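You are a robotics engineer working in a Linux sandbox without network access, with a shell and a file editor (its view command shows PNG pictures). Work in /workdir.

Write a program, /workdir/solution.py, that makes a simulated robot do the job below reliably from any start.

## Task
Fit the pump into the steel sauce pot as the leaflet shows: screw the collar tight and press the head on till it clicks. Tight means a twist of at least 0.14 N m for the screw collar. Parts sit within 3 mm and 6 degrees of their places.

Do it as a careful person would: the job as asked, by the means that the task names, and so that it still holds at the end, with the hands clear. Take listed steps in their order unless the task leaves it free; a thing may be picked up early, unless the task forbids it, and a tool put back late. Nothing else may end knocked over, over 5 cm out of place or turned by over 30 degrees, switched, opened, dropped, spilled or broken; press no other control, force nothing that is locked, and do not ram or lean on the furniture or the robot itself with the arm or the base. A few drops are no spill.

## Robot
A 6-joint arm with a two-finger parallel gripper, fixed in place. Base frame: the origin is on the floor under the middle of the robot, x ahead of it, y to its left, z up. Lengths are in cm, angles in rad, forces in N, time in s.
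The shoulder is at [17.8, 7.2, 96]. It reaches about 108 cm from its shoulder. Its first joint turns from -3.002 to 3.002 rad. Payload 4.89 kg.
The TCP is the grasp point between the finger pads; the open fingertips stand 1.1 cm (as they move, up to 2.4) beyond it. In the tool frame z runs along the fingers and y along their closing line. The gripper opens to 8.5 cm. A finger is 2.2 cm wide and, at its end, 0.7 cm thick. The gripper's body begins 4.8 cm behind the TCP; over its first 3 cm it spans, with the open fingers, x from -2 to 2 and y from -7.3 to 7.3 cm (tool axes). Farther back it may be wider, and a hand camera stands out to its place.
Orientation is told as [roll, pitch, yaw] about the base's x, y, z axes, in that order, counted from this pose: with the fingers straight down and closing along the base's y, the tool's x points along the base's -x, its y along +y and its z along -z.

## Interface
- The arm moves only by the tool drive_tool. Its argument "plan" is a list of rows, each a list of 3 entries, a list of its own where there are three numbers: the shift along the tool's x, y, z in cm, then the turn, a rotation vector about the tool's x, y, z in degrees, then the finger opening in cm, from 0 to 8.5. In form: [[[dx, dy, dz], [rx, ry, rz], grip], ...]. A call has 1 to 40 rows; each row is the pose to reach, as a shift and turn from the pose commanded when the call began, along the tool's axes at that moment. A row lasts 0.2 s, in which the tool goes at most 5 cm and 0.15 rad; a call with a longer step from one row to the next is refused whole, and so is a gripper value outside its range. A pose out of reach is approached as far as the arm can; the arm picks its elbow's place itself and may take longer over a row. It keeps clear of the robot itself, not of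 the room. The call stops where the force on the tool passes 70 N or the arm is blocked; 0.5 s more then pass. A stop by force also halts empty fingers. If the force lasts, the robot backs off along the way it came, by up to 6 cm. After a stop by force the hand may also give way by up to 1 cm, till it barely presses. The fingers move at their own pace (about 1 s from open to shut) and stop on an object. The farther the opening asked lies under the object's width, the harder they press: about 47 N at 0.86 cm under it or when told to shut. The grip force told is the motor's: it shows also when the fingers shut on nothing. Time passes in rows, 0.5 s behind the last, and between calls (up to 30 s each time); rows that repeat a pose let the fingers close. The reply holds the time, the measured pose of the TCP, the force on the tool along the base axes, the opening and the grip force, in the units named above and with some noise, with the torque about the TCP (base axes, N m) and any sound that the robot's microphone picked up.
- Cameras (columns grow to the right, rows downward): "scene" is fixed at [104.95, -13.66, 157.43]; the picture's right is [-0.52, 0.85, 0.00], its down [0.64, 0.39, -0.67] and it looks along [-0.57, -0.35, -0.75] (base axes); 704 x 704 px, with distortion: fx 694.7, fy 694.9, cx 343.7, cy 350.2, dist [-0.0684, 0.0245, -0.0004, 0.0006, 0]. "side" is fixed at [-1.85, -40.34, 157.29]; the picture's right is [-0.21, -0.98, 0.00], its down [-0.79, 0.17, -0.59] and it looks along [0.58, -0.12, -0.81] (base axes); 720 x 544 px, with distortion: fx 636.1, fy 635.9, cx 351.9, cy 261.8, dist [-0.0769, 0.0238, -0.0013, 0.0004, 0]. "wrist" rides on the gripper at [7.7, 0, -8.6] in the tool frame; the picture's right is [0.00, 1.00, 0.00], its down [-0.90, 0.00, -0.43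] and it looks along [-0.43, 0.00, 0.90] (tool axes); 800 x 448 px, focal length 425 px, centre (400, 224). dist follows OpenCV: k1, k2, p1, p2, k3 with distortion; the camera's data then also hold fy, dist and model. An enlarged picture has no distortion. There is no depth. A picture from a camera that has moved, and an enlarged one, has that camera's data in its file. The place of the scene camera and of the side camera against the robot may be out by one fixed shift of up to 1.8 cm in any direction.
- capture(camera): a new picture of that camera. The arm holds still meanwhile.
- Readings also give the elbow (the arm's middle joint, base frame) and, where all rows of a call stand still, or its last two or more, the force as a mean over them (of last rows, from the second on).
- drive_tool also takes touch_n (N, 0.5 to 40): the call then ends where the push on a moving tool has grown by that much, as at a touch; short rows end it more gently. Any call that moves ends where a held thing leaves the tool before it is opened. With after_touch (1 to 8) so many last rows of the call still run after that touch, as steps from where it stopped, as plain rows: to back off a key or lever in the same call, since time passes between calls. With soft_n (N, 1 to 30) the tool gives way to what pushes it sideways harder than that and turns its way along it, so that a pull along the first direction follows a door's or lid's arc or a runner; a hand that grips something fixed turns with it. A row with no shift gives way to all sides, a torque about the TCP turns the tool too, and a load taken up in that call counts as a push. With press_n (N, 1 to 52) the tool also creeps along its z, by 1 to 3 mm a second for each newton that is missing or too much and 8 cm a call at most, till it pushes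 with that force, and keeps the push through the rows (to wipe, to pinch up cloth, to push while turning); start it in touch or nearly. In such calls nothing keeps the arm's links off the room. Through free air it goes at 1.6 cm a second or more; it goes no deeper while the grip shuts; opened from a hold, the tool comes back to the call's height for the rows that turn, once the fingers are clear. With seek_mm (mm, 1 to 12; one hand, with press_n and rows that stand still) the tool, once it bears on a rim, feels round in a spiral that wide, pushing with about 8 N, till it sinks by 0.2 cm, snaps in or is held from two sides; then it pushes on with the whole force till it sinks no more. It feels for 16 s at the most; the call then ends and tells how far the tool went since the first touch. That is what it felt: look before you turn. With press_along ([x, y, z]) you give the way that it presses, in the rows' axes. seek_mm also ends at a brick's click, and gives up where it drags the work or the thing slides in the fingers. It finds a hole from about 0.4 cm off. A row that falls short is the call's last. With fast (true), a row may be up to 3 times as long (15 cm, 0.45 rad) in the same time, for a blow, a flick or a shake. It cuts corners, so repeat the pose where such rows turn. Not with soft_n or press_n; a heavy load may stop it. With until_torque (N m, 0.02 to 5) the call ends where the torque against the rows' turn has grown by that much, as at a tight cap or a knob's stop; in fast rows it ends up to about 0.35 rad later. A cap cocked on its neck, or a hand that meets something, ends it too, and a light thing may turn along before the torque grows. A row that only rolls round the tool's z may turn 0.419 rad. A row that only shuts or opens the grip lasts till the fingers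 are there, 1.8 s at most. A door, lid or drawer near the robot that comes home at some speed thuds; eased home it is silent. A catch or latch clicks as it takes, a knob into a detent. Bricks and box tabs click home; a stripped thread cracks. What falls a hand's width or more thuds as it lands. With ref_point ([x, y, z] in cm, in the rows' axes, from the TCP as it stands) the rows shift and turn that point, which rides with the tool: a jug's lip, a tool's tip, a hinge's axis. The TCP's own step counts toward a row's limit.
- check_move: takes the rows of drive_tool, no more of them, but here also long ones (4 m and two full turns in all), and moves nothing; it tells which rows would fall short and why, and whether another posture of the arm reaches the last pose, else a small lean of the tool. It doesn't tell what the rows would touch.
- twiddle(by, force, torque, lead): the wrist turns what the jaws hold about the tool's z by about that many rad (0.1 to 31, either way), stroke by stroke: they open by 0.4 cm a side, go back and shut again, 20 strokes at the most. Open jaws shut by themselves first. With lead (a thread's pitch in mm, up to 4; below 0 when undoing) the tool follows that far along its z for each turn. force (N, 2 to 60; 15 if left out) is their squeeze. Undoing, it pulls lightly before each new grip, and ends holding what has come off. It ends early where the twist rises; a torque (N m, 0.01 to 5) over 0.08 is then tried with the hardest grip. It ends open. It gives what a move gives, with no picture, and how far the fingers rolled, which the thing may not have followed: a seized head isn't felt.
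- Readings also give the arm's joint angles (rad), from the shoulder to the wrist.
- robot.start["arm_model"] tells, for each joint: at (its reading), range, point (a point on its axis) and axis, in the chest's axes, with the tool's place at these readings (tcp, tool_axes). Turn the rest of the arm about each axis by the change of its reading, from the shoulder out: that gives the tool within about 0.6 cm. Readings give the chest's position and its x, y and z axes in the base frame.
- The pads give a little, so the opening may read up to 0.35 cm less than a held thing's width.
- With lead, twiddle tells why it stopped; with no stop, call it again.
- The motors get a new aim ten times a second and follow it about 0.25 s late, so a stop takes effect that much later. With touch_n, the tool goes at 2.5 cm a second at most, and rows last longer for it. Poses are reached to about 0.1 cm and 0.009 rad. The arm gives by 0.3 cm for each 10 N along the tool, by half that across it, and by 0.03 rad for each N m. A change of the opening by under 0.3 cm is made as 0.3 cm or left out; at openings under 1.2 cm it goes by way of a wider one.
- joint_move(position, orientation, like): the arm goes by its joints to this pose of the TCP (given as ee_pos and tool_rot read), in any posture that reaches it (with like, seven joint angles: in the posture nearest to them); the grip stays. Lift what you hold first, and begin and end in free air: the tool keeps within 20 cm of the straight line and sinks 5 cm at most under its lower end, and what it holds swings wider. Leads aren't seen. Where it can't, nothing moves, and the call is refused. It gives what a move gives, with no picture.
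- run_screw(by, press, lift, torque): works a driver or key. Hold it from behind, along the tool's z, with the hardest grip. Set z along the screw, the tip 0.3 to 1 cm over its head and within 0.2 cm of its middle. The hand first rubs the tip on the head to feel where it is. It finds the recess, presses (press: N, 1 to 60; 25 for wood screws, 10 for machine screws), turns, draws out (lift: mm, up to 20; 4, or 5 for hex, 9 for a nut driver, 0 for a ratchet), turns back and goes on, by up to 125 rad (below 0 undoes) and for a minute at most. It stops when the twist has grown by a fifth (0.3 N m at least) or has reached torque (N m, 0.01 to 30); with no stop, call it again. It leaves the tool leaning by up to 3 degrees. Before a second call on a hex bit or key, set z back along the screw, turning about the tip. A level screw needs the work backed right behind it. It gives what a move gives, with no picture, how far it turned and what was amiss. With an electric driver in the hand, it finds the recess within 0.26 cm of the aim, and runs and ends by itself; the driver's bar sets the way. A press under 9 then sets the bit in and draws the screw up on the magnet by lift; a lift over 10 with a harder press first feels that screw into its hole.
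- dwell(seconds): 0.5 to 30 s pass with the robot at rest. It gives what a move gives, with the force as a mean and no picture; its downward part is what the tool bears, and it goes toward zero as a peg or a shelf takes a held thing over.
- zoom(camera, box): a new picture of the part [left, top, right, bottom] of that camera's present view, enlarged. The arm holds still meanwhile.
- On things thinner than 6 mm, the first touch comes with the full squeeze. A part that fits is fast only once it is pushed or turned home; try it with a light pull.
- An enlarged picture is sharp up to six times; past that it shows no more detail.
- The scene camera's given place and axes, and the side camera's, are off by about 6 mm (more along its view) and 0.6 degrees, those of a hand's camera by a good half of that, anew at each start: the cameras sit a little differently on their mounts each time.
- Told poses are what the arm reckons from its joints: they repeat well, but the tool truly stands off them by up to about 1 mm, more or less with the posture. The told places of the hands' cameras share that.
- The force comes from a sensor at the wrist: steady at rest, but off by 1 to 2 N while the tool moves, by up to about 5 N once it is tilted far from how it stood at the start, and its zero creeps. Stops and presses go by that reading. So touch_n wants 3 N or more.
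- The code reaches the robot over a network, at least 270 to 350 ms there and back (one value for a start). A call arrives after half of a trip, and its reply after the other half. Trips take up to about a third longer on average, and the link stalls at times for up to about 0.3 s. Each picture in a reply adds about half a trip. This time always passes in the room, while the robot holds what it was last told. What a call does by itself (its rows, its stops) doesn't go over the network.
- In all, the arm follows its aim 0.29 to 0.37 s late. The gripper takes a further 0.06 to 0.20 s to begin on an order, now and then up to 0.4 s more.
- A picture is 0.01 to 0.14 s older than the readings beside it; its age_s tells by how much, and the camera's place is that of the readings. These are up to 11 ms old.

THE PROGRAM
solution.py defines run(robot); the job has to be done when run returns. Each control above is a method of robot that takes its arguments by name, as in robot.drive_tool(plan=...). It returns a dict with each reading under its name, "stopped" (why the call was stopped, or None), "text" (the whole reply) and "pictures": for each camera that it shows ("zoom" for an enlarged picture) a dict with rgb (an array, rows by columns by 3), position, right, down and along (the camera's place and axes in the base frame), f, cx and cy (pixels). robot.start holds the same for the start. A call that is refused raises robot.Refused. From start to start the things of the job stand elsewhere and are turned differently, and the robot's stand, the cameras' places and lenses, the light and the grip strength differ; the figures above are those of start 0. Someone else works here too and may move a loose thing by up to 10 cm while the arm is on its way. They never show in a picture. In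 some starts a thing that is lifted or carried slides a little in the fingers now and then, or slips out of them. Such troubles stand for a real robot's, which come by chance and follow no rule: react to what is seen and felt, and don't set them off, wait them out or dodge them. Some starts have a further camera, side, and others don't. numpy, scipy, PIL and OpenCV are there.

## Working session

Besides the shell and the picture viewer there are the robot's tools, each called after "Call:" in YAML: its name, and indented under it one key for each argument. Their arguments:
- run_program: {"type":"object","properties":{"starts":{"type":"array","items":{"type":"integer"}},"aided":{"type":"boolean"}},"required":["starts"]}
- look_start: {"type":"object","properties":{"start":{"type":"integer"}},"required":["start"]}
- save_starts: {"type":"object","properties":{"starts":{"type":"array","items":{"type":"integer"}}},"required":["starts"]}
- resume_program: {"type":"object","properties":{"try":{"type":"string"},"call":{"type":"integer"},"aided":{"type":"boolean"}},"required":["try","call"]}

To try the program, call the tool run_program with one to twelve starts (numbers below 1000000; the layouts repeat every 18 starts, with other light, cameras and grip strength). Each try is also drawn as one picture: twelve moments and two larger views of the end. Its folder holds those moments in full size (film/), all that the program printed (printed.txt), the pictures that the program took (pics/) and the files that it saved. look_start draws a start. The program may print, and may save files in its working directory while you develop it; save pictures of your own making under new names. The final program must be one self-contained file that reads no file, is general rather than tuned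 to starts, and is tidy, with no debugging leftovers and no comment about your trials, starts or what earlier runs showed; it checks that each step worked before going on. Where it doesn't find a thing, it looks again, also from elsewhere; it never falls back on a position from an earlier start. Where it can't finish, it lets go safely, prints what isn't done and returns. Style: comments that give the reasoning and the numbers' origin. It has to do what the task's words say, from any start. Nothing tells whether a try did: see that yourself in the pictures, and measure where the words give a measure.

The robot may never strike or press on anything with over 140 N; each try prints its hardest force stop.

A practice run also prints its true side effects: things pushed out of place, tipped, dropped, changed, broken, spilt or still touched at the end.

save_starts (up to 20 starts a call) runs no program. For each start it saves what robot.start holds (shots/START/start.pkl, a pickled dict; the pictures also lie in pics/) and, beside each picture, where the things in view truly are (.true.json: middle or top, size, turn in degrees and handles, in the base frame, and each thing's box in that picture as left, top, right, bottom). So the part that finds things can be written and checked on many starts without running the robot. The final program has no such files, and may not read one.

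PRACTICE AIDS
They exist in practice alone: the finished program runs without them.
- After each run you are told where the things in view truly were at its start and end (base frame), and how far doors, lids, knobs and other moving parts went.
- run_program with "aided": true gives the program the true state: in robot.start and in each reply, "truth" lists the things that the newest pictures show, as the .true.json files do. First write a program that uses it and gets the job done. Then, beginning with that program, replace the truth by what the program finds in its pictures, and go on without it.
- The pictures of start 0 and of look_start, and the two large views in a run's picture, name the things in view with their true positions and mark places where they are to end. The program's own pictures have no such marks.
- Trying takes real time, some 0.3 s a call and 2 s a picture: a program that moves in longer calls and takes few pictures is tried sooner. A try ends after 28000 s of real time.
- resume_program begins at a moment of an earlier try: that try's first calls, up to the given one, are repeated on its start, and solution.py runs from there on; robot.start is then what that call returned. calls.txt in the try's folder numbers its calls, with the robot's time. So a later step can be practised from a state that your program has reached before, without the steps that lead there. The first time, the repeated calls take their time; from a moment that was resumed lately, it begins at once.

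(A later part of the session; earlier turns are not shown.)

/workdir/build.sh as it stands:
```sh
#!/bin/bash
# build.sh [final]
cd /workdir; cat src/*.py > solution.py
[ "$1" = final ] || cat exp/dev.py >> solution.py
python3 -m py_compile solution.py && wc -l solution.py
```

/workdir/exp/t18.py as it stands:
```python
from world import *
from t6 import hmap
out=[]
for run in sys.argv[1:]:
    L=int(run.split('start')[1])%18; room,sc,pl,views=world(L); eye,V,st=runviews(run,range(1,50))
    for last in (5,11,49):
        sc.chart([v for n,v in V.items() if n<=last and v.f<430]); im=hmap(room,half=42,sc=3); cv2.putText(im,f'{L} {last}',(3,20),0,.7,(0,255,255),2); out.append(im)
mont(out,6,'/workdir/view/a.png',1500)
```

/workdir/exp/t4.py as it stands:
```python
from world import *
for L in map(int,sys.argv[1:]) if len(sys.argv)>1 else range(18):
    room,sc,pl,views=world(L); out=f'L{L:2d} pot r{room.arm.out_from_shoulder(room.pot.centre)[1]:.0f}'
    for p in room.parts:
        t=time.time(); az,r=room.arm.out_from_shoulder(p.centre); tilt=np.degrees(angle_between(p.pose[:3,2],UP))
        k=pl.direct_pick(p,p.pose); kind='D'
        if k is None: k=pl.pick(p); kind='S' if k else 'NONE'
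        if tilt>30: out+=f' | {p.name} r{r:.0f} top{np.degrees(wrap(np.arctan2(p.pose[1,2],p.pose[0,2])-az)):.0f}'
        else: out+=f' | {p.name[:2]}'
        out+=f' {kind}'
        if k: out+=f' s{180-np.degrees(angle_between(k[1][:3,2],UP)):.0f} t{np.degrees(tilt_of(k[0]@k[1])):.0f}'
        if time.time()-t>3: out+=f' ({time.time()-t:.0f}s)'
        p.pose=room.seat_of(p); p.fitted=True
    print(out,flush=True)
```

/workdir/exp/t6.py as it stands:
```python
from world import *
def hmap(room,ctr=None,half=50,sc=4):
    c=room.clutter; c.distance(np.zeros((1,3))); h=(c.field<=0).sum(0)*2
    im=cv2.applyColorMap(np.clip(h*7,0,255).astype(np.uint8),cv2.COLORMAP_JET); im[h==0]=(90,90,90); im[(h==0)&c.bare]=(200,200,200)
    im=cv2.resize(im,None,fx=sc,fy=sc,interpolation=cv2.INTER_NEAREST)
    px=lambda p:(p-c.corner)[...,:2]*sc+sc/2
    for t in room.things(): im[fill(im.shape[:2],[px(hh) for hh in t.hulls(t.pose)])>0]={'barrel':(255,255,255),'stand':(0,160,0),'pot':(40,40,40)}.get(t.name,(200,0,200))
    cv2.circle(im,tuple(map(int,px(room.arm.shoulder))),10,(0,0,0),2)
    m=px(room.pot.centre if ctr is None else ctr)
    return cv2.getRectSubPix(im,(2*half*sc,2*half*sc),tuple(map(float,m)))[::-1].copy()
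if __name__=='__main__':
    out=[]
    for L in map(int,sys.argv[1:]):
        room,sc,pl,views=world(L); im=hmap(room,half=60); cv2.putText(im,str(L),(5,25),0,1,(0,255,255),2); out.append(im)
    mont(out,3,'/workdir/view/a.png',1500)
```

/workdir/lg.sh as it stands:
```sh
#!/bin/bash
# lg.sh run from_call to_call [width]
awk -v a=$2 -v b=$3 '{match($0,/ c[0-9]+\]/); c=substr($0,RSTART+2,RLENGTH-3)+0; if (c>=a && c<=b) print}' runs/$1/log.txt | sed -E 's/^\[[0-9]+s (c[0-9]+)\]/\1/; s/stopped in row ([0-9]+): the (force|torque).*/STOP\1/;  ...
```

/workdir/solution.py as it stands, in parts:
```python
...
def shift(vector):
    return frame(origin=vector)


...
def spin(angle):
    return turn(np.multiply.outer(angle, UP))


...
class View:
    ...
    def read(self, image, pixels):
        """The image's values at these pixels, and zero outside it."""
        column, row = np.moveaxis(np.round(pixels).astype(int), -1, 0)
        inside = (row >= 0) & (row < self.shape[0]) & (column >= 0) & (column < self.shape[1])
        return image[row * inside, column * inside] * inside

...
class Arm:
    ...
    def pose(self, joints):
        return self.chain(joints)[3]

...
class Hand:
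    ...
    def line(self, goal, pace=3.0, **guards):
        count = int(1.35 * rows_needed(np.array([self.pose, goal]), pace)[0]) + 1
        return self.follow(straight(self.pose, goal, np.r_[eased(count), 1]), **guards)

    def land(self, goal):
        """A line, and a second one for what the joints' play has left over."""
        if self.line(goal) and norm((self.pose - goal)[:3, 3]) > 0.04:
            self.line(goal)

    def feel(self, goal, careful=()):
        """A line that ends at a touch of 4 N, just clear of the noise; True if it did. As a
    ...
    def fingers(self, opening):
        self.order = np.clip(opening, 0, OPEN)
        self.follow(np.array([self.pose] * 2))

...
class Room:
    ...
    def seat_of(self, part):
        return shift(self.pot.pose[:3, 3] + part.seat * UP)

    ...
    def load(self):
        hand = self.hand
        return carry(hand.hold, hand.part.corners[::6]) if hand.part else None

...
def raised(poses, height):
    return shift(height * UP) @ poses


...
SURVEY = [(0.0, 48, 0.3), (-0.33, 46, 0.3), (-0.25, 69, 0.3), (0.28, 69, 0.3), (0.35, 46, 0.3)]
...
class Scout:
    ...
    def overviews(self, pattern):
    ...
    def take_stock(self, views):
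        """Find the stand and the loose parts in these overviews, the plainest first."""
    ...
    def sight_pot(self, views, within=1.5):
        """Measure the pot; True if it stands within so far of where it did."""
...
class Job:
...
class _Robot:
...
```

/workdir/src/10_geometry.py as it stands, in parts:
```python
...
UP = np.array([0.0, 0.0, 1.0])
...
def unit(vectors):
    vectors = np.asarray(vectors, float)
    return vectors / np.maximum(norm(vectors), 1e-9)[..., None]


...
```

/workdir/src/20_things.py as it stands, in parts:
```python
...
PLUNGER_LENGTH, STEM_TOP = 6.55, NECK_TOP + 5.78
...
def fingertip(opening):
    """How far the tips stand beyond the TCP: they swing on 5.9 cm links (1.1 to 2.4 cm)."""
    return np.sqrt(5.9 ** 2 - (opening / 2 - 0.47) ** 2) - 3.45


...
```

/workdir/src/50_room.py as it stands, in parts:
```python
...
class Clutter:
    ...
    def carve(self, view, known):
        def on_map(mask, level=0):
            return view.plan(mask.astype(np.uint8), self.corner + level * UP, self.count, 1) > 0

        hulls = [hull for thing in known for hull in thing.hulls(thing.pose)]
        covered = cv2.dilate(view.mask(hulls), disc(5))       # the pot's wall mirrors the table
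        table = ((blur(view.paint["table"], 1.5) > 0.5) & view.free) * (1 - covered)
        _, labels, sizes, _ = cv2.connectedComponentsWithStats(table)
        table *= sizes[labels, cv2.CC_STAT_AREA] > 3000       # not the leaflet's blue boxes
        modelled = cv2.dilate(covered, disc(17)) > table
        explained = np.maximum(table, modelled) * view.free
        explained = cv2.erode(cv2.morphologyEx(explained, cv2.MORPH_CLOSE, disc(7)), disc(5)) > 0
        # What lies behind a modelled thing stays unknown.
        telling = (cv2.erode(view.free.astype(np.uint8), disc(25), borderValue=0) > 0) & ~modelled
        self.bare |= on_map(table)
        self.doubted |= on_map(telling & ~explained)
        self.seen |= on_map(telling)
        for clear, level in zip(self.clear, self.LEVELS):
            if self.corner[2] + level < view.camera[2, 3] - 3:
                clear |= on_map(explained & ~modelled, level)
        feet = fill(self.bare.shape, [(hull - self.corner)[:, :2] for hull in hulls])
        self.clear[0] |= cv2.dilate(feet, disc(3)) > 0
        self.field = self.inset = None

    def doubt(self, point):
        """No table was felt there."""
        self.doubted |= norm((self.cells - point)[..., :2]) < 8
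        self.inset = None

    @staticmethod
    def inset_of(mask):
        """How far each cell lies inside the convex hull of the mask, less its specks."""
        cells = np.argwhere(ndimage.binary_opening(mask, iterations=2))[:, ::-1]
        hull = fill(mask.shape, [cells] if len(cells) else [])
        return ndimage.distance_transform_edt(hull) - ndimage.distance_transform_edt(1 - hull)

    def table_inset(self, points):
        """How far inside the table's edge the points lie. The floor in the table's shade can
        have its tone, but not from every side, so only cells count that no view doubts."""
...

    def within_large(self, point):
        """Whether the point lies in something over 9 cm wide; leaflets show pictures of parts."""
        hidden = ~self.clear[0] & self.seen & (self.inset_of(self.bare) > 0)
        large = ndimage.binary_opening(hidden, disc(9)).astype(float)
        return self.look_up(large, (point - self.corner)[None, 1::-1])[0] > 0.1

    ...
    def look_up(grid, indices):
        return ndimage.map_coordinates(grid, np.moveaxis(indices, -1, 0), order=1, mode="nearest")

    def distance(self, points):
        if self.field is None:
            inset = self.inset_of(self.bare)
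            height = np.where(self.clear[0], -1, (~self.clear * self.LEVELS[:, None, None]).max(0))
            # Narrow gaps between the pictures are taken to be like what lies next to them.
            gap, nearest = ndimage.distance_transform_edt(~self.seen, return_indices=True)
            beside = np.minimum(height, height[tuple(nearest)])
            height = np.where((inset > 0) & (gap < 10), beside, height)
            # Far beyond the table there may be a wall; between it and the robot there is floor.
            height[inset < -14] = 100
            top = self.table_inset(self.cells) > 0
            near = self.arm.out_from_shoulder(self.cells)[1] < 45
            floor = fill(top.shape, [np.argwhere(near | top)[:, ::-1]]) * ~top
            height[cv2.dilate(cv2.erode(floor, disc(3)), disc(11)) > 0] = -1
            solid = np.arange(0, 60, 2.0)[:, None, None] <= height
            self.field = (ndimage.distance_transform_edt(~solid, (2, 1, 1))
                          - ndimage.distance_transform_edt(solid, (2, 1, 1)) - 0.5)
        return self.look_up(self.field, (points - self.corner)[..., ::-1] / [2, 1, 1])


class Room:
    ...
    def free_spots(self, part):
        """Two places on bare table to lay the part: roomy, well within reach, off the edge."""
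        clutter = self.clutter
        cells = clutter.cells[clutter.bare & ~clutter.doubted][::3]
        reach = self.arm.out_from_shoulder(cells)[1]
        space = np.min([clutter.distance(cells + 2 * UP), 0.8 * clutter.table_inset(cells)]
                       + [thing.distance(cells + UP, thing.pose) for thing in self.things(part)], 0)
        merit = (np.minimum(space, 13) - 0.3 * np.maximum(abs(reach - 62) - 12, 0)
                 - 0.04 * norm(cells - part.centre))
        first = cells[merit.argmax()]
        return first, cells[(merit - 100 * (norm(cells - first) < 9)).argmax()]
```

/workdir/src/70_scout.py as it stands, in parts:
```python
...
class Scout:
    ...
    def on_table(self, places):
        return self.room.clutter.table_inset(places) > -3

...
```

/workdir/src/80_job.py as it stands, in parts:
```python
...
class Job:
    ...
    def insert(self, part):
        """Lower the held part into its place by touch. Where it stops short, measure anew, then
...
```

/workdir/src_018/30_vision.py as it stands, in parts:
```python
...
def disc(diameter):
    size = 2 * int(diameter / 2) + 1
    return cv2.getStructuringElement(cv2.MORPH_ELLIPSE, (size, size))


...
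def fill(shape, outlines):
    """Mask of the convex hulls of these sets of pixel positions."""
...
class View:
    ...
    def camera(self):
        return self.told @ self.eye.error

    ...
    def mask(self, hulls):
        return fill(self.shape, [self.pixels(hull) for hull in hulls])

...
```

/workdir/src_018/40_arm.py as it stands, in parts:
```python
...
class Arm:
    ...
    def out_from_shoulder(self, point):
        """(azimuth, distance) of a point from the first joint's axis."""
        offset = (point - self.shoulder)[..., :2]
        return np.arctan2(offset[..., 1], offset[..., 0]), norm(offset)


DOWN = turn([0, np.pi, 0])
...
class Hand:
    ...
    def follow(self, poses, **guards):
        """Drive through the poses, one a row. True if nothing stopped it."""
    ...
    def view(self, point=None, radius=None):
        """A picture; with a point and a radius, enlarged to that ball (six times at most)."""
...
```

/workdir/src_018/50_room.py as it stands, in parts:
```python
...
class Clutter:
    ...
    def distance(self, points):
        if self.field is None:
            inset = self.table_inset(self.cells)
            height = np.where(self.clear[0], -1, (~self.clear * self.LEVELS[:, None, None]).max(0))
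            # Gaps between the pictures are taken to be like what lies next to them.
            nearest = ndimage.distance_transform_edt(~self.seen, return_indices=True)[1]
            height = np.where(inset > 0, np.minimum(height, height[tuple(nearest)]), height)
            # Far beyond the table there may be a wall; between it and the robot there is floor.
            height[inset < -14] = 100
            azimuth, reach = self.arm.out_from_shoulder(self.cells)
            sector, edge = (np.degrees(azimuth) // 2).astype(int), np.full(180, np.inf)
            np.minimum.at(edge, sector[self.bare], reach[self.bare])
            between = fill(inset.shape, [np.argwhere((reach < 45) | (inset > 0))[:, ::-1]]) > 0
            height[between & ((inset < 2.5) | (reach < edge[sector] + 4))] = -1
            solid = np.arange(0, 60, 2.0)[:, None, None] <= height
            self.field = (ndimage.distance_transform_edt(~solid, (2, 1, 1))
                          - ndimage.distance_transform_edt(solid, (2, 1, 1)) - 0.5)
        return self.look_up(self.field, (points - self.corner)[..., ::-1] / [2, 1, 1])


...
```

View /workdir/view/a.png

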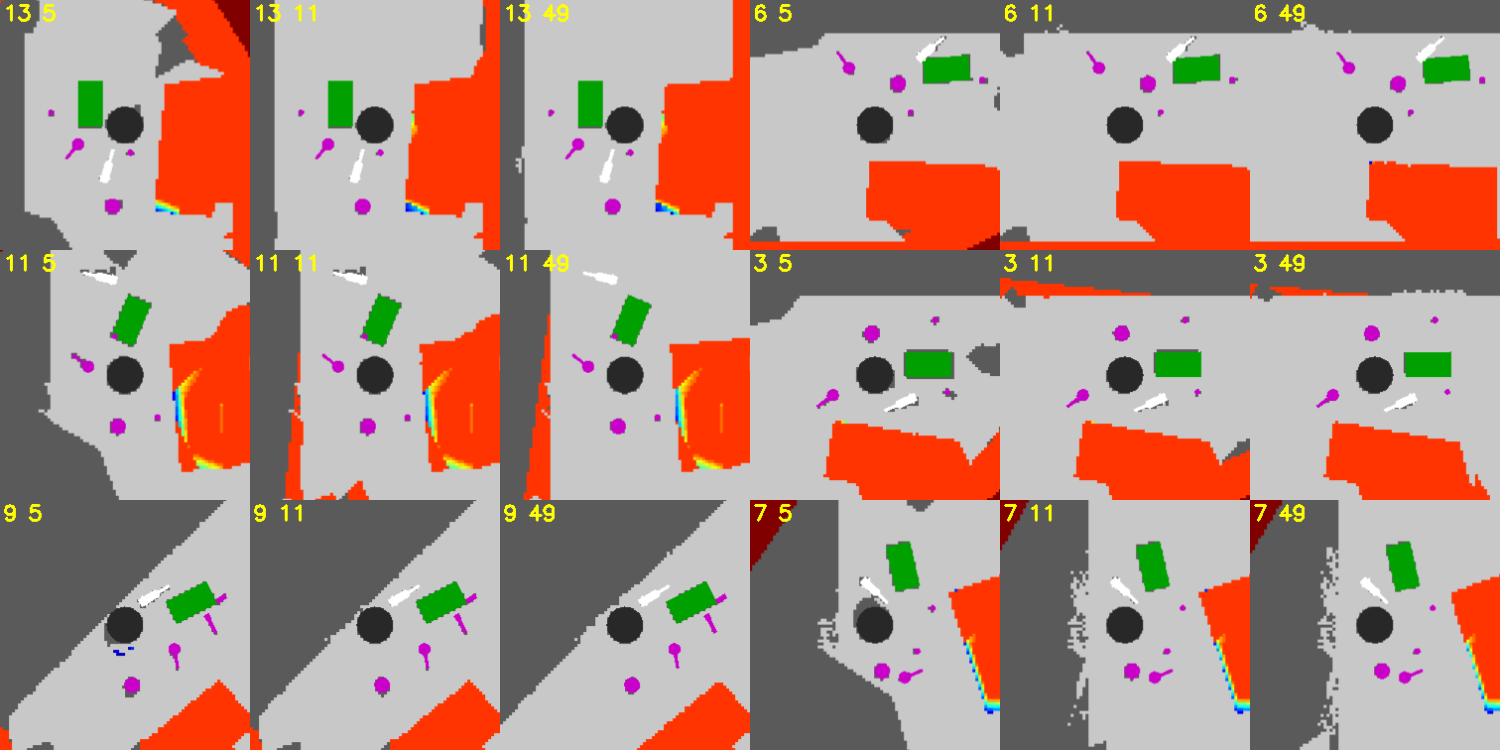

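```bash
cd /workdir && python - <<'E'
import sys; sys.path.insert(0,'exp'); from ed import *
cut('50','''    @staticmethod
    def inset_of''','''    def within_large''','''    def sure_table(self):
        """The floor in the table's shade can have its tone, but not from every side. So this is
        the largest patch of bare cells that no view doubts."""
        patches, _ = ndimage.label(ndimage.binary_opening(self.bare & ~self.doubted, iterations=2))
        return patches == np.bincount(patches[patches > 0], minlength=2)[1:].argmax() + 1

    @staticmethod
    def inset_of(mask):
        """How far each cell lies inside the mask's convex hull."""
        hull = fill(mask.shape, [np.argwhere(mask)[:, ::-1]] if mask.any() else [])
        return ndimage.distance_transform_edt(hull) - ndimage.distance_transform_edt(1 - hull)

    def table_inset(self, points):
        """How far inside the table's edge the points lie."""
        if self.inset is None:
            self.inset = self.inset_of(self.sure_table())
        return self.look_up(self.inset, (points - self.corner)[..., 1::-1])

''')
sub('50','inset = self.inset_of(self.bare)\n','inset = self.inset_of(ndimage.binary_opening(self.bare, iterations=2))\n')
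cut('50','''            top = self.table_inset(self.cells) > 0''','''            solid = ''','''            azimuth, reach = self.arm.out_from_shoulder(self.cells)
            sector, edge = (np.degrees(azimuth) // 2).astype(int), np.full(180, np.inf)
            sure, top = self.sure_table(), self.table_inset(self.cells) > 0
            np.minimum.at(edge, sector[sure], reach[sure])
            between = self.inset_of(top | (reach < 45)) > 0
            floor = ndimage.binary_erosion(between & (~top | (reach < edge[sector])))
            height[ndimage.binary_dilation(floor, disc(9))] = -1
''')
sub('50','''        self.bare |= on_map(table)
''','''        self.bare |= on_map(table) & (unit(view.camera[:3, 3] - self.cells)[..., 2] > 0.45)
''')
E
cd exp; sed -i 's/    im=cv2.resize(im,None/    im[abs(c.table_inset(c.cells))<1.1]=(0,255,255)\n    im=cv2.resize(im,None/' t6.py; python t18.py 018_start13 018_start10 018_start11 018_start3 015_start9 018_start7
```

```text
(no output)
```

View /workdir/view/a.png

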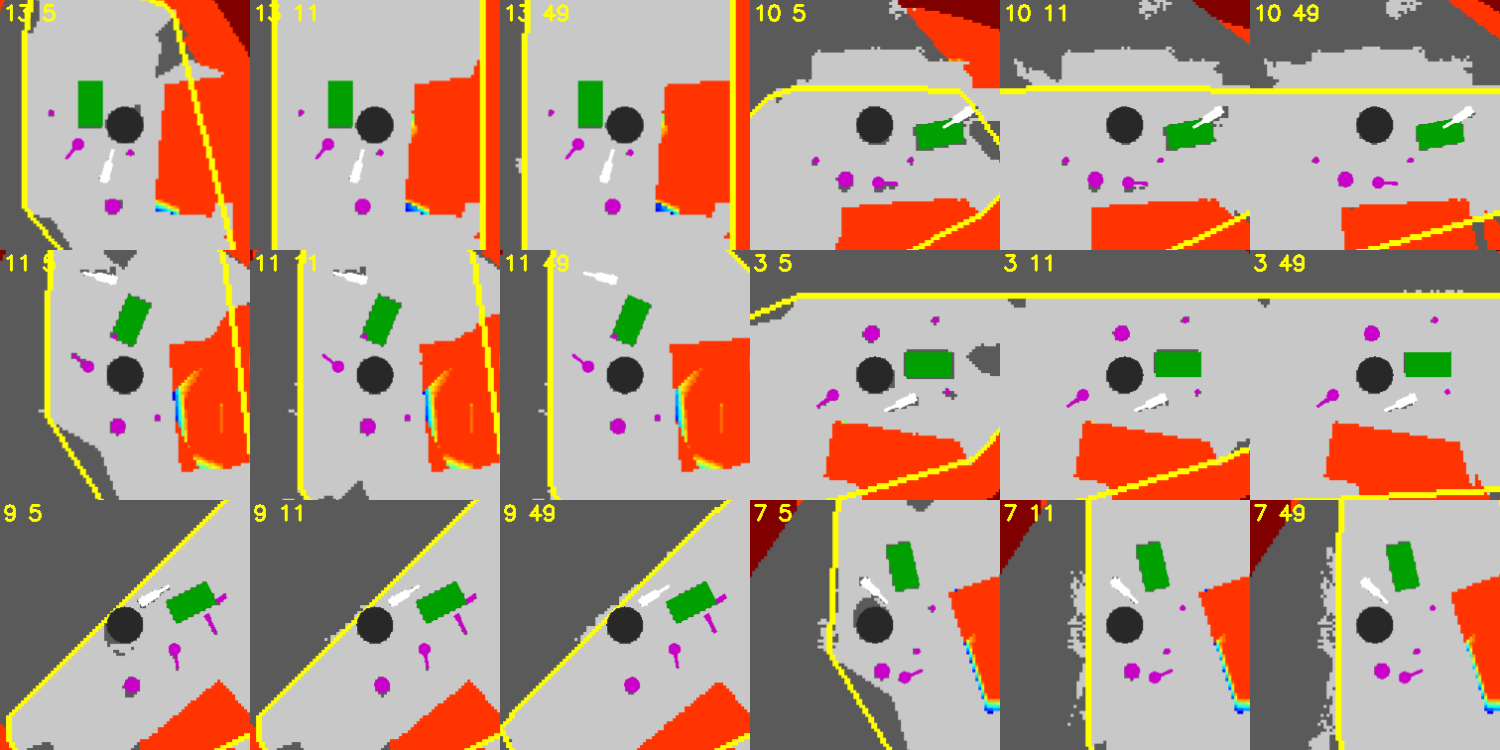

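```bash
cd /workdir && python - <<'E'
import sys; sys.path.insert(0,'exp'); from ed import *
sub('50','clutter.cells[clutter.bare & ~clutter.doubted][::3]','clutter.cells[clutter.sure_table()][::3]')
sub('70','table_inset(places) > -3','table_inset(places) > -8')
E
./build.sh; cd exp; (python t4.py 0 1 5 9 10 > /tmp/a.txt & python t4.py 11 12 13 16 17 > /tmp/b.txt; wait; cat /tmp/a.txt /tmp/b.txt)
```

```text
2209 solution.py
L 0 pot r65 | barrel r102 top-58 S s110 t27 | sp D s0 t0 | pl D s12 t12 | co D s0 t0 | he D s0 t0 (14s)
L 1 pot r62 | barrel r91 top65 S s110 t27 | sp D s0 t0 | pl D s0 t0 | co D s0 t0 | he D s0 t0 (13s)
L 5 pot r64 | barrel r79 top-2 S s70 t14 | sp D s12 t12 | pl D s12 t12 | co D s12 t12 | he D s0 t0 (13s)
L 9 pot r57 | barrel r52 top-92 S s90 t6 | spring r68 top72 D s36 t54 | plunger r71 top-15 S s90 t5 | co D s0 t0 | he D s0 t0 (14s)
L10 pot r70 | barrel r94 top58 S s90 t21 | sp D s0 t0 | pl D s0 t0 | co D s0 t0 | he D s0 t0 (14s)
L11 pot r64 | barrel r89 top-83 S s90 t6 | sp D s0 t0 | pl D s12 t12 | co D s0 t0 | he D s0 t0 (13s)
L12 pot r50 | barrel r68 top154 S s70 t14 | sp D s0 t0 | pl D s12 t12 | co D s0 t0 | he D s0 t0 (13s)
L13 pot r79 | barrel r64 top-156 D s54 t32 | sp D s0 t0 | pl D s0 t0 | co D s0 t0 | he D s0 t0 (13s)
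L16 pot r63 | barrel r91 top-61 S s90 t11 | sp D s0 t0 | pl D s0 t0 | co D s0 t0 | he D s12 t12 (14s)
L17 pot r69 | barrel r69 top50 D s54 t30 | sp D s0 t0 | pl D s0 t0 | co D s0 t0 | he D s0 t0 (13s)
```

Call:
run_program:
  starts: [7,15,10,6,16,17]
  aided: true

```text
start 7: the program ran to its end; ended at 561 s after 228 calls; force stops 0; side effects: none; picture: runs/019_start7/film.png
truly, at the start (base frame, cm): steel sauce pot middle [31.6, 47.2, 80.3], turned -140.0 degrees; pump barrel middle [31.6, 58.5, 75.3], turned -114.0 degrees; pump spring middle [51.0, 52.9, 75.8], turned 14.0 degrees; pump plunger middle [45.8, 38.4, 77.3], turned -163.0 degrees; screw collar middle [34.0, 31.7, 75.7], turned -35.0 degrees; pump head middle [43.7, 30.4, 75.5], turned 113.0 degrees; leaflet middle [72.3, 40.8, 87.3], turned -72.0 degrees; fountain crown middle [46.8, -8.5, 75.3], turned 90.0 degrees
truly, at the end (base frame, cm): steel sauce pot middle [31.5, 47.2, 80.3], turned -140.0 degrees; pump barrel middle [31.5, 47.2, 82.6], turned -55.0 degrees; pump spring middle [31.4, 47.2, 84.0], turned -31.0 degrees; pump plunger middle [31.5, 47.2, 89.1], turned -130.0 degrees; screw collar middle [31.5, 47.2, 87.0], turned -34.0 degrees; pump head middle [29.9, 48.9, 92.9], turned -139.0 degrees
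237s c95 fit: the plunger doesn't sit right
end 561s pics 55 cpu 49

start 15: the program ran to its end; ended at 672 s after 273 calls; force stops 0; side effects: none; picture: runs/019_start15/film.png
truly, at the start (base frame, cm): steel sauce pot middle [31.5, 43.4, 80.3], turned -172.0 degrees; pump barrel middle [52.4, 55.4, 75.3], turned -49.0 degrees; pump spring middle [33.9, 65.6, 75.8], turned -32.0 degrees; pump plunger middle [54.7, 55.5, 77.3], turned -128.0 degrees; screw collar middle [46.2, 40.4, 75.7], turned 41.0 degrees; pump head middle [49.9, 28.3, 75.5], turned -158.0 degrees; leaflet middle [72.3, 61.5, 87.3], turned -95.0 degrees
truly, at the end (base frame, cm): steel sauce pot middle [31.5, 43.4, 80.3], turned -172.0 degrees; pump barrel middle [31.5, 43.5, 82.6], turned 62.0 degrees; pump spring middle [31.7, 43.4, 84.0], turned -67.0 degrees; pump plunger middle [31.5, 43.4, 89.1], turned -153.0 degrees; screw collar middle [31.5, 43.4, 87.0], turned 68.0 degrees; pump head middle [31.2, 45.7, 92.9], turned -173.0 degrees
150s c50 take: the barrel slipped out of the fingers
178s c64 sight: the barrel slipped out of the fingers
end 671s pics 67 cpu 65

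start 10: the program ran to its end; ended at 601 s after 243 calls; force stops 0; side effects: none; picture: runs/019_start10/film.png
truly, at the start (base frame, cm): steel sauce pot middle [62.6, -42.0, 80.3], turned -42.0 degrees; pump barrel middle [90.4, -39.8, 76.2], turned 117.0 degrees; pump spring middle [74.7, -53.9, 75.8], turned -22.0 degrees; pump plunger middle [42.8, -53.9, 77.3], turned 169.0 degrees; screw collar middle [52.7, -60.3, 75.7], turned -99.0 degrees; pump head middle [66.0, -61.5, 75.5], turned 87.0 degrees
truly, at the end (base frame, cm): steel sauce pot middle [62.6, -42.1, 80.3], turned -43.0 degrees; pump barrel middle [62.6, -42.1, 82.6], turned 6.0 degrees; pump spring middle [62.6, -42.1, 84.0], turned 27.0 degrees; pump plunger middle [62.5, -42.1, 89.1], turned -160.0 degrees; screw collar middle [62.6, -42.1, 87.0], turned -74.0 degrees; pump head middle [61.1, -43.7, 93.2], turned -43.0 degrees
end 601s pics 59 cpu 53

start 6: the program ran to its end; ended at 306 s after 126 calls; force stops 0; side effects: sp collar is still touched; picture: runs/019_start6/film.png
truly, at the start (base frame, cm): steel sauce pot middle [46.3, -60.5, 80.3], turned 5.0 degrees; pump barrel middle [65.1, -34.8, 75.3], turned -50.0 degrees; pump spring middle [58.3, -56.2, 75.8], turned -91.0 degrees; pump plunger middle [82.3, -45.3, 77.3], turned 24.0 degrees; screw collar middle [54.1, -46.6, 75.7], turned -28.0 degrees; pump head middle [36.2, -39.5, 75.5], turned -145.0 degrees; fountain crown middle [-3.5, -56.8, 75.3], turned 0.0 degrees; fountain basin middle [-16.5, -44.3, 75.5], turned 180.0 degrees; large tier middle [-18.0, -63.3, 75.5], turned -180.0 degrees
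truly, at the end (base frame, cm): steel sauce pot middle [46.2, -60.4, 80.3], turned 4.0 degrees; pump barrel middle [46.2, -60.5, 82.6], turned -16.0 degrees; pump spring middle [46.3, -60.4, 84.0], turned -119.0 degrees; pump plunger middle [46.2, -60.4, 89.1], turned -46.0 degrees; screw collar middle [38.8, -57.2, 131.5], turned -25.0 degrees; pump head middle [36.2, -39.5, 75.5], turned -145.0 degrees
291s c119 insert: the collar has slid too far in the fingers
294s c120 laying: there is no room to lay the collar down
296s c121 laying: there is no room to lay the collar down
298s c122 laying: there is no room to lay the collar down
300s c123 laying: there is no room to lay the collar down
302s c124 laying: there is no room to lay the collar down
304s c125 laying: there is no room to lay the collar down
305s c126 laying: there is no room to lay the collar down
305s c126 laying: there is no room to lay the collar down
Not done (there is no room to lay the collar down): put the collar on; screw the collar tight; press the head on; turn the spout over the label
end 305s pics 40 cpu 28

start 16: the program ran to its end; ended at 588 s after 235 calls; force stops 0; side effects: none; picture: runs/019_start16/film.png
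truly, at the start (base frame, cm): steel sauce pot middle [40.8, 52.1, 80.3], turned 59.0 degrees; pump barrel middle [33.6, 86.5, 75.3], turned -77.0 degrees; pump spring middle [49.8, 67.2, 75.8], turned 141.0 degrees; pump plunger middle [41.0, 81.7, 77.3], turned -153.0 degrees; screw collar middle [28.0, 38.5, 75.7], turned -138.0 degrees; pump head middle [55.4, 46.8, 75.5], turned -83.0 degrees; fountain crown middle [46.8, -3.5, 75.3], turned 90.0 degrees
truly, at the end (base frame, cm): steel sauce pot middle [40.8, 52.1, 80.3], turned 59.0 degrees; pump barrel middle [40.8, 52.1, 82.6], turned -85.0 degrees; pump spring middle [40.8, 52.1, 84.0], turned 109.0 degrees; pump plunger middle [40.8, 52.1, 89.1], turned -107.0 degrees; screw collar middle [40.8, 52.1, 87.0], turned -112.0 degrees; pump head middle [42.8, 50.9, 92.9], turned 59.0 degrees; leaflet middle [73.3, 44.7, 87.3], turned -85.0 degrees
end 588s pics 56 cpu 52

start 17: the program ran to its end; ended at 630 s after 271 calls; force stops 0; side effects: none; picture: runs/019_start17/film.png
truly, at the start (base frame, cm): steel sauce pot middle [51.6, 52.1, 80.3], turned 172.0 degrees; pump barrel middle [39.9, 59.7, 75.3], turned -155.0 degrees; pump spring middle [50.0, 72.0, 75.8], turned 122.0 degrees; pump plunger middle [31.3, 60.3, 77.3], turned -38.0 degrees; screw collar middle [30.5, 79.2, 75.7], turned 79.0 degrees; pump head middle [35.1, 34.1, 75.5], turned -8.0 degrees; pump parts stand middle [41.8, 81.0, 76.2], turned -90.0 degrees
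truly, at the end (base frame, cm): steel sauce pot middle [51.3, 51.8, 80.3], turned 173.0 degrees; pump barrel middle [51.3, 51.7, 82.6], turned -153.0 degrees; pump spring middle [51.4, 51.6, 84.0], turned -32.0 degrees; pump plunger middle [51.3, 51.7, 89.1], turned -67.0 degrees; screw collar middle [51.3, 51.8, 87.0], turned -75.0 degrees; pump head middle [51.6, 54.0, 92.9], turned 173.0 degrees
148s c58 take: the spring slipped out of the fingers
329s c140 insert: the collar has slid too far in the fingers
end 630s pics 65 cpu 55
```

```bash
cd /workdir && ./lg.sh 019_start6 110 120 170 | grep -v -E "fit (stand|pot)|find"; echo; ./lg.sh 019_start17 132 146 170 | grep -v -E "fit (stand|pot)|find"; echo; ./lg.sh 019_start7 88 100 170 | grep -v -E "fit (stand|pot)|find"; echo;  ./lg.sh 019_start10 212 250 150 | grep -v -E "fit (stand|pot)|find"
```

```text
c110 fit collar v[38] q0.70 w53 <[38.67 -57.29 93.43] tilt0.1 yaw-60> moved [-0.12 -0.17 0.37] E [-0.13 -0.09 -0.19] tilt 1 
c110 fit collar v[38] q0.96 w117 <[38.74 -57.21 93.59] tilt0.1 yaw-60> moved [-0.04 -0.09 0.53] E [-0.06 -0.01 -0.03] tilt 1 
c110 fit plunger v[37] q0.57 w6 <[46.2 -60.52 85.82] tilt0.2 yaw-90> moved [0.04 0.02 0.] E [0.01 -0.01 -0.01] tilt 0 
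c110 = [46.22 -60.5 92.37] cpu0
c114 drive 17 {'touch_n': 4.0} [46.28, -60.34, 91.57] F [0.4, 0.4, 0.3] Mz 0.0 w 4.71 q7 1.108 
c115 drive 19 {'touch_n': 4.0} [46.29, -60.41, 87.6] F [-1.1, -0.5, -0.1] Mz 0.01 w 4.71 q7 1.098 STOP19
c116 > sight collar 5.24
c119 fit collar v[40] q0.08 w-109 <[38.83 -57.26 93.64] tilt0.2 yaw-60> moved [-0.01 -0.01 0.01] E [-0.07 -0.06 -1.19] tilt 0 
c119 fit collar v[40] q0.97 w94 <[38.85 -57.24 94.8] tilt0.3 yaw-60> moved [0.01 0. 1.17] E [-0.05 -0.05 -0.02] tilt 0 
c119 fit plunger v[39] q0.53 w3 <[46.16 -60.36 85.82] tilt0.2 yaw-90> moved [0.02 0.03 -0.] E [-0.04 0.03 -0.01] tilt 0 
c119 = [46.14 -60.39 92.37] cpu0
c119 !! Setback('the collar has slid too far in the fingers')
c119 > back_off
c120 > fit collar
c120 > lay_down
c120 > laying collar <[-0.08 0.14 1.69] tilt179.8 yaw110> 4.75
c120 !! Setback('there is no room to lay the collar down')
c120 > back_off

c135 drive 17 {'touch_n': 4.0} [51.4, 51.89, 91.21] F [0.2, -0.9, -0.3] Mz -0.01 w 4.71 q7 -1.44 
c136 drive 19 {'touch_n': 4.0} [51.43, 51.96, 87.83] F [0.0, -0.3, 0.2] Mz -0.02 w 4.71 q7 -1.428 STOP17
c137 > sight collar 5.93
c140 fit collar v[45] q0.46 w-10 <[43.47 50.31 94.27] tilt0.3 yaw-20> moved [-0.09 0.15 0.15] E [-0.12 0.21 -0.45] tilt 0 
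c140 fit collar v[45] q0.97 w100 <[43.55 50.18 94.68] tilt0.2 yaw-20> moved [-0.01 0.01 0.56] E [-0.04 0.08 -0.05] tilt 0 
c140 fit plunger v[44] q0.94 w36 <[51.23 51.64 85.83] tilt0.6 yaw-20> moved [-0.02 -0.01 0.] E [-0.07 -0.13 0.] tilt 0 
c140 = [51.24 51.71 92.38] cpu0
c140 !! Setback('the collar has slid too far in the fingers')
c140 > back_off
c141 > fit collar
c141 > lay_down
c141 > laying collar <[0.05 -0.07 2.01] tilt179.9 yaw-40> 4.87
c141 = <[35.01 61. 73.95] tilt0.0 yaw0> cpu0
c143 drive 18 {'touch_n': 4.0} [35.05, 60.91, 76.17] F [-0.5, -0.9, 0.3] Mz -0.01 w 4.71 q7 -1.515 STOP10
c145 > examine collar <[35.01 60.98 74.16] tilt0.2 yaw-0>

c89 drive 22 {'touch_n': 4.0} [31.52, 47.33, 92.23] F [0.0, 0.4, 1.2] Mz -0.01 w 1.0 q7 -0.74 STOP18
c91 > confirm plunger
c91 > inspect plunger (0,1.50,3)
c95 fit plunger v[32, 33] q0.86 w65 <[31.83 46.84 85.8] tilt5.8 yaw110> moved [0.16 -0.15 -0.] E [0.13 -0.2 -0.04] tilt 0 
c95 fit plunger v[32, 33] q0.63 w31 <[31.33 47.47 86.87] tilt4.2 yaw110> moved [-0.06 0.12 -0.43] E [-0.02 -0.02 1.03] tilt 0 
c95 fit plunger v[32, 33] q0.34 w-65 <[31.6 47.45 88.63] tilt3.8 yaw110> moved [0. 0.11 -0.16] E [-0.01 -0.03 2.8] tilt 0 
c95 = <[31.83 46.84 85.8] tilt5.8 yaw110> cpu1
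c95 = False cpu1
c95 !! Setback("the plunger doesn't sit right")
c95 > back_off
c97 > fit plunger
c97 > confirm plunger
c97 > inspect plunger (0,1.50,3)

c212 drive 3 {} [62.6, -42.13, 95.42] F [-0.36, -0.02, 12.55] Mz 0.0 w 3.77 q7 -2.608 
c213 drive 3 {} [62.61, -42.16, 95.29] F [-0.93, 0.66, 12.79] Mz 0.01 w 3.77 q7 -2.609 
c214 drive 3 {} [62.6, -42.12, 95.26] F [-0.36, 0.1, 16.38] Mz 0.01 w 3.77 q7 -2.608 
c215 drive 3 {} [62.61, -42.17, 95.24] F [-1.4, 1.44, 18.72] Mz 0.0 w 3.77 q7 -2.609 
c216 drive 3 {} [62.6, -42.17, 95.21] F [-0.66, 0.39, 20.46] Mz 0.01 w 3.77 q7 -2.609 
c217 drive 3 {} [62.6, -42.16, 95.17] F [-0.7, 0.41, 23.86] Mz 0.01 w 3.77 q7 -2.609 
c218 drive 3 {} [62.64, -42.19, 95.09] F [-1.37, 1.67, 26.05] Mz -0.01 w 3.71 q7 -2.609 
c219 drive 3 {} [62.71, -42.15, 94.93] F [0.67, 1.0, 25.91] Mz 0.0 w 3.71 q7 -2.609 
c220 drive 3 {} [62.78, -42.11, 94.8] F [2.04, 2.1, 26.35] Mz 0.0 w 3.68 q7 -2.608 
c221 drive 3 {} [62.73, -42.12, 94.5] F [2.53, 1.03, 23.85] Mz -0.01 w 3.68 q7 -2.608 snap 
c224 > confirm head
c224 > inspect head (0,1.50,3)
c228 fit head v[54, 55] q0.81 w169 <[62.5 -42.17 91.43] tilt5.7 yaw-129> moved [0.09 0.06 0.05] E [0. -0.05 -0.02] tilt 7 
c228 fit head v[54, 55] q0.81 w168 <[62.5 -42.17 91.43] tilt5.7 yaw-129> moved [0.09 0.06 -1.45] E [0. -0.05 -0.02] tilt 7 
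c228 fit head v[54, 55] q0.18 w-173 <[62.89 -42.45 94.29] tilt4.5 yaw-133> moved [0.28 -0.44 -0.19] E [0.14 -0.43 2.51] tilt 7 
c228 = <[62.5 -42.17 91.43] tilt5.7 yaw-129> cpu1
c228 = True cpu1
c228 > aim_spout
c228 > measure_label
c232 drive 12 {'touch_n': 4.0} [62.76, -41.97, 94.68] F [-0.1, 0.1, 1.0] Mz 0.01 w 5.13 q7 -2.395 
c236 > confirm head
c236 > inspect head (0,1.50,3)
c240 fit head v[57, 58] q0.77 w147 <[62.51 -42.15 91.45] tilt6.3 yaw-133> moved [0.07 0.05 0.08] E [0.03 -0.05 0.02] tilt 7 
c240 fit head v[57, 58] q0.29 w-117 <[62.64 -42.21 93.24] tilt4.8 yaw-135> moved [-0.15 0. 0.28] E [-0.19 -0.06 1.53] tilt 7 
c240 fit head v[57, 58] q0.28 w-122 <[62.19 -41.81 94.33] tilt6.6 yaw-131> moved [-0.61 0.4 -0.13] E [-0.55 0.26 2.62] tilt 7 
c240 = <[62.51 -42.15 91.45] tilt6.3 yaw-133> cpu1
c240 = True cpu1
c240 > measure_label
c242 > let_go
```

```bash
cd /workdir && for r in runs/01[589]_start*; do echo -n "$(basename $r | sed 's/_start/:/') "; grep "fit head" $r/log.txt | tail -1 | sed -E 's/.*tilt ([0-9]+) *$/t\1/' | tr '\n' ' '; awk '/> take collar/{f=1} /> confirm collar/{f=0} f&&/drive/{for(i=1;i<=NF;i++) if($i=="w") printf "%s ",$(i+1)} f&&/fit collar v\[[0-9]+\] /{n++; if(n>1&&n%2==1){match($0,/moved \[[^]]*\]/); printf "%s ",substr($0,RSTART+6,RLENGTH-6)}}' $r/log.txt | sed -E 's/ +/ /g' | cut -c1-150; echo; done | grep -v "^$"
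```

```text
015:0 t0 6.24 [ 0.02 -0.03 0.03] 4.76 4.76 
015:13 [671s c276] > fit head 6.24 [-0.08 -0.07 0.21] 4.84 4.84 
015:4 
015:5 t1 6.19 [-0. -0.03 -0. ] 4.75 4.75 
015:8 t0 6.24 [ 0.01 0.03 -0.02] 4.83 4.81 
015:9 t1 6.26 [-0.05 0.1 0.26] 4.76 4.76 
018:1 t1 6.19 [-0.05 -0.13 -0.07] 4.86 4.86 
018:10 
018:11 t0 6.24 [ 0.08 -0.01 0.05] 4.72 4.72 [-0.02 0.06 0.53] 4.72 4.72 
018:12 t3 6.24 [-0.02 -0.05 0.16] 4.8 4.76 
018:13 t5 6.24 [-0.03 -0.04 0.15] 4.84 4.8 
018:14 t0 6.19 [ 0.03 -0.02 0.09] 4.76 4.76 
018:15 t180 6.19 [-0.03 0.02 0.33] 4.73 4.73 
018:2 t1 6.2 [ 0. -0.04 0.1 ] 4.84 4.84 
018:3 t0 6.24 [-0.01 -0.04 0.14] 4.75 4.75 
018:4 t0 6.19 [-0.02 -0.04 0.18] 4.86 4.86 
018:6 t1 6.23 [-0.09 -0.01 -0.08] 4.83 4.79 
018:7 t180 6.2 [ 0.04 -0.12 -0.19] 4.72 4.72 
019:10 t7 6.21 [ 0.03 -0.03 0.08] 4.87 4.87 
019:15 t1 6.19 [-0.02 0.07 -0.06] 4.79 4.79 
019:16 t1 6.24 [ 0.05 0.04 -0.01] 4.84 4.84 
019:17 t0 6.2 [ 0.02 0.04 -0.05] 4.71 4.71 [-0.03 0.04 0.84] 4.71 4.71 [-0.01 0.01 0.56] 4.71 6.2 [-0. 0.04 0.07] 4.8 4.71 
019:6 6.19 [-0.04 -0.09 0.53] 4.71 4.71 [0.01 0. 1.17] 
019:7 t1 6.25 [-0.06 0.04 -0.04] 4.88 4.88 
```

```bash
cd /workdir && cat > exp/mkres.py <<'E'
"""mkres.py RUN body.py : solution.py for resume_program; body defines go(job)."""
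import sys,pickle,subprocess,numpy as np
run,body=sys.argv[1:3]; L=int(run.split('start')[1])
subprocess.run(['/workdir/build.sh'])
S=pickle.load(open(f'/workdir/shots/{L if L<54 else L%18}/start.pkl','rb')); st=pickle.load(open(f'/workdir/runs/{run}/state.pkl','rb'))
pot=[r['pose'] for r in st['fits'] if r['name']=='pot' and r['q']>.5][-1]
li=lambda a: np.array(a).tolist()
D=dict(arm_model={k:li(v) if k in('point','range') else None for k,v in S['arm_model'].items()},chest=li(S['chest position']),scene={k:li(S['pictures']['scene'][k]) for k in('down','along','position')},error=li(st['error']),tone=li(st['tone']),table=float(st['table']),pot=li(pot))
open('/workdir/solution.py','a').write(f'''
_D={D!r}
def truth(job,name):
    job.hand.view()
    return [(t['centre'],t['tilt'],t.get('yaw',t.get('turn'))) for t in _st['truth'] or [] if name in t['name']]
def run(robot):
    r=_Robot(robot); pic=r.capture(camera='wrist'); s=dict(r.dwell(seconds=0.5)); s.update({{'arm_model':_D['arm_model'],'chest position':_D['chest'],'pictures':dict(wrist=pic['pictures']['wrist'],scene=_D['scene'])}}); r.start=s
    job=Job(r); eye=job.hand.eye; eye.error=np.array(_D['error']); eye.table_tone=np.float32(_D['tone']); job.room.table=_D['table']; job.room.pot.pose=np.array(_D['pot'])
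    try: go(job)
    except Exception: print(traceback.format_exc()[-700:])
    pickle.dump(dict(fits=_st.get('fits'), error=eye.error, tone=eye.table_tone, mount=eye.told_mount, table=job.room.table), open('state.pkl', 'wb'))
def stage(job,n):
    for p in job.room.parts[:n]: p.pose=job.room.seat_of(p); p.fitted=True
def resurvey(job):
    job.hand.line(raised(job.hand.pose,max(108-job.hand.pose[2,3],0.1))); v=job.scout.overviews(SURVEY); job.scout.sight_pot(v); job.scout.take_stock(v)
'''+open(body).read())
E
cat > exp/r1.py <<'E'
def go(job):
    h=job.hand; base=h.pose.copy()
    for rise,sq,yaw in ((0,.9,0),(0,.3,0),(.5,.9,0),(.5,.4,0),(0,.9,.13),(0,.9,.26),(0,.9,.39),(0,.9,.52)):
        c=np.array(truth(job,'collar')[0][0]); p=raised(base,rise)@spin(yaw); p[:2,3]=c[:2]
        h.land(p); h.fingers(4.9-sq); w0=h.opening; h.line(raised(p,2)); s=''
        for k in range(3):
            for j in range(2): h.line(shift([2,0,4])@p,pace=.8); h.line(raised(p,2),pace=.8)
            r=h.robot.dwell(seconds=3); t=truth(job,'collar')[0]; s+=f" {t[0][2]-h.pose[2,3]-(c[2]-p[2,3]):.2f}/{h.opening}"
        print(rise,sq,yaw,w0,r['finger_force'],s)
        h.feel(raised(p,-2)); h.fingers(6.2)
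E
./lg.sh 019_start6 100 108 120 | grep -E "take|drive"; python exp/mkres.py 019_start6 exp/r1.py
```

```text
c100 > take collar <[54.15 -46.59 74.03] tilt0.0 yaw-61> <[0. 0. 3.31] tilt180.0 yaw110> 4.90 1.30
c105 drive 12 {'touch_n': 4.0} [54.17, -46.56, 77.41] F [0.4, 0.6, 0.6] Mz 0.0 w 6.19 q7 1.321 
2209 solution.py
```

Call:
resume_program:
  try: "019_start6"
  call: 105
  aided: true

```text
start 6: the program ran to its end; ended at 658 s after 200 calls; force stops 0; side effects: none; picture: runs/020_start6/film.png
truly, at the start (base frame, cm): steel sauce pot middle [46.3, -60.5, 80.3], turned 5.0 degrees; pump barrel middle [65.1, -34.8, 75.3], turned -50.0 degrees; pump spring middle [58.3, -56.2, 75.8], turned -91.0 degrees; pump plunger middle [82.3, -45.3, 77.3], turned 24.0 degrees; screw collar middle [54.1, -46.6, 75.7], turned -28.0 degrees; pump head middle [36.2, -39.5, 75.5], turned -145.0 degrees; fountain crown middle [-3.5, -56.8, 75.3], turned 0.0 degrees; fountain basin middle [-16.5, -44.3, 75.5], turned 180.0 degrees; large tier middle [-18.0, -63.3, 75.5], turned -180.0 degrees
truly, at the end (base frame, cm): steel sauce pot middle [46.3, -60.5, 80.3], turned 5.0 degrees; pump barrel middle [46.2, -60.5, 82.6], turned -15.0 degrees; pump spring middle [46.4, -60.5, 84.0], turned -118.0 degrees; pump plunger middle [46.2, -60.5, 89.1], turned -46.0 degrees; screw collar middle [54.2, -46.6, 75.7], turned -24.0 degrees; pump head middle [36.2, -39.5, 75.5], turned -145.0 degrees; pump parts stand middle [70.6, -42.1, 76.2], turned -175.0 degrees; leaflet middle [65.2, -83.0, 87.3], turned 177.0 degrees
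0 0.9 0 4.75 36.2  0.50/4.71 0.48/4.71 0.50/4.71
0 0.3 0 4.71 17.0  -0.39/4.71 -0.37/4.71 -0.32/4.71
0.5 0.9 0 4.71 36.0  -0.04/4.71 0.03/4.71 0.00/4.71
0.5 0.4 0 4.71 17.4  0.05/4.71 0.03/4.71 -0.23/4.71
0 0.9 0.13 4.83 45.7  0.03/4.83 0.01/4.83 0.02/4.83
0 0.9 0.26 4.86 45.7  -0.01/4.86 -0.03/4.86 -0.04/4.86
0 0.9 0.39 4.83 35.2  -0.04/4.83 -0.04/4.83 0.00/4.83
0 0.9 0.52 4.79 35.7  -0.01/4.79 -0.02/4.79 -0.06/4.79
```

```bash
cd /workdir && ./lg.sh 019_start10 200 212 170 | grep -v "fit pot"; ./lg.sh 018_start13 190 230 150 | grep -E "drive 3|fit head v\[[0-9]+\]" | tail -14; cat > exp/r2.py <<'E'
def go(job):
    h=job.hand; foot=job.room.pot.pose[:3,3]; stage(job,5)
    def show(s):
        h.line(raised(h.pose,4)); print(s,truth(job,'head'),truth(job,'plunger'))
    top=shift(foot+(STEM_TOP-.93+3.1+fingertip(0)+1)*UP)@spin(np.radians(-133+180))@DOWN
    h.line(raised(h.pose,8)); job.room.go(raised(top,3),0); show('before')
    for F in (15,40):
        h.land(top); h.feel(raised(top,-2)); z=h.pose[2,3]; f0=0
        while h.force[2]<F and h.pose[2,3]>z-1.5: h.follow(np.array([raised(h.pose,-.16)]*3))
        print(z,h.pose[2,3],h.force,h.torque); show(F)
    for roll in (0,.7,-.7):
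        g=raised(top,-3.0)@spin(roll); h.fingers(5); h.land(raised(g,3)); h.feel(g); h.fingers(2.8); h.fingers(5); show(f'grip {roll}')
E
python exp/mkres.py 019_start10 exp/r2.py
```

```text
c203 fit head v[53] q0.63 w27 <[57.24 -43.14 96.25] tilt27.9 yaw-106> moved [-0.01 -0.03 0.04] E [-0.11 0.01 -0.15] tilt 30 
c203 fit head v[53] q0.89 w82 <[57.27 -43.23 96.44] tilt30.2 yaw-106> moved [0.17 -0.15 0.21] E [0.03 -0.1 0.04] tilt 30 
c203 fit plunger v[52] q0.91 w20 <[62.65 -42.21 85.79] tilt0.4 yaw0> moved [-0.02 0. 0.] E [0.03 -0.09 -0.04] tilt 0 
c203 = [62.62 -42.18 92.34] cpu0
c207 drive 12 {'touch_n': 4.0} [62.58, -42.12, 95.64] F [0.1, 0.0, 2.2] Mz 0.01 w 3.77 q7 -2.597 STOP7
c207 > press_head
c208 drive 3 {} [62.58, -42.12, 95.62] F [-0.27, 0.08, 4.64] Mz 0.0 w 3.77 q7 -2.597 
c209 drive 3 {} [62.57, -42.13, 95.55] F [-0.41, 0.43, 6.44] Mz 0.0 w 3.77 q7 -2.597 
c210 drive 3 {} [62.58, -42.14, 95.51] F [-0.63, 0.38, 8.28] Mz 0.0 w 3.77 q7 -2.597 
c211 drive 3 {} [62.6, -42.15, 95.49] F [-0.87, 0.86, 10.18] Mz -0.01 w 3.77 q7 -2.597 
c212 drive 3 {} [62.6, -42.13, 95.42] F [-0.36, -0.02, 12.55] Mz 0.0 w 3.77 q7 -2.608 
c216 drive 3 {} [52.94, 63.41, 96.27] F [1.54, 1.41, 7.26] Mz 0.01 w 3.71 q7 -2.545 
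c217 drive 3 {} [52.95, 63.42, 96.09] F [0.94, 0.57, 6.38] Mz 0.01 w 3.71 q7 -2.545 
c218 drive 3 {} [52.93, 63.38, 96.05] F [0.99, 1.01, 9.44] Mz 0.01 w 3.71 q7 -2.545 
c219 drive 3 {} [52.96, 63.39, 96.01] F [0.93, 1.35, 11.25] Mz 0.01 w 3.71 q7 -2.545 
c220 drive 3 {} [52.97, 63.42, 95.96] F [0.91, 1.11, 13.26] Mz 0.02 w 3.71 q7 -2.545 
c221 drive 3 {} [52.95, 63.43, 95.85] F [0.96, 1.56, 15.4] Mz 0.02 w 3.71 q7 -2.545 
c222 drive 3 {} [52.95, 63.44, 95.83] F [0.97, 1.56, 17.33] Mz 0.02 w 3.71 q7 -2.545 
c223 drive 3 {} [52.94, 63.44, 95.8] F [0.92, 1.57, 19.21] Mz 0.02 w 3.71 q7 -2.545 
c224 drive 3 {} [52.94, 63.46, 95.76] F [0.83, 1.34, 22.44] Mz 0.02 w 3.71 q7 -2.545 
c225 drive 3 {} [52.95, 63.47, 95.73] F [0.77, 1.26, 24.48] Mz 0.02 w 3.71 q7 -2.545 
c226 drive 3 {} [52.94, 63.48, 95.7] F [0.67, 1.15, 26.31] Mz 0.01 w 3.71 q7 -2.545 
c227 drive 3 {} [52.96, 63.5, 95.67] F [0.43, 0.91, 29.46] Mz 0.02 w 3.71 q7 -2.545 
c228 drive 3 {} [52.94, 63.46, 95.62] F [0.84, 1.67, 31.04] Mz 0.02 w 3.71 q7 -2.545 
c229 drive 3 {} [52.98, 63.51, 95.28] F [0.52, 1.61, 26.43] Mz 0.01 w 3.71 q7 -2.545 snap 
2209 solution.py
```

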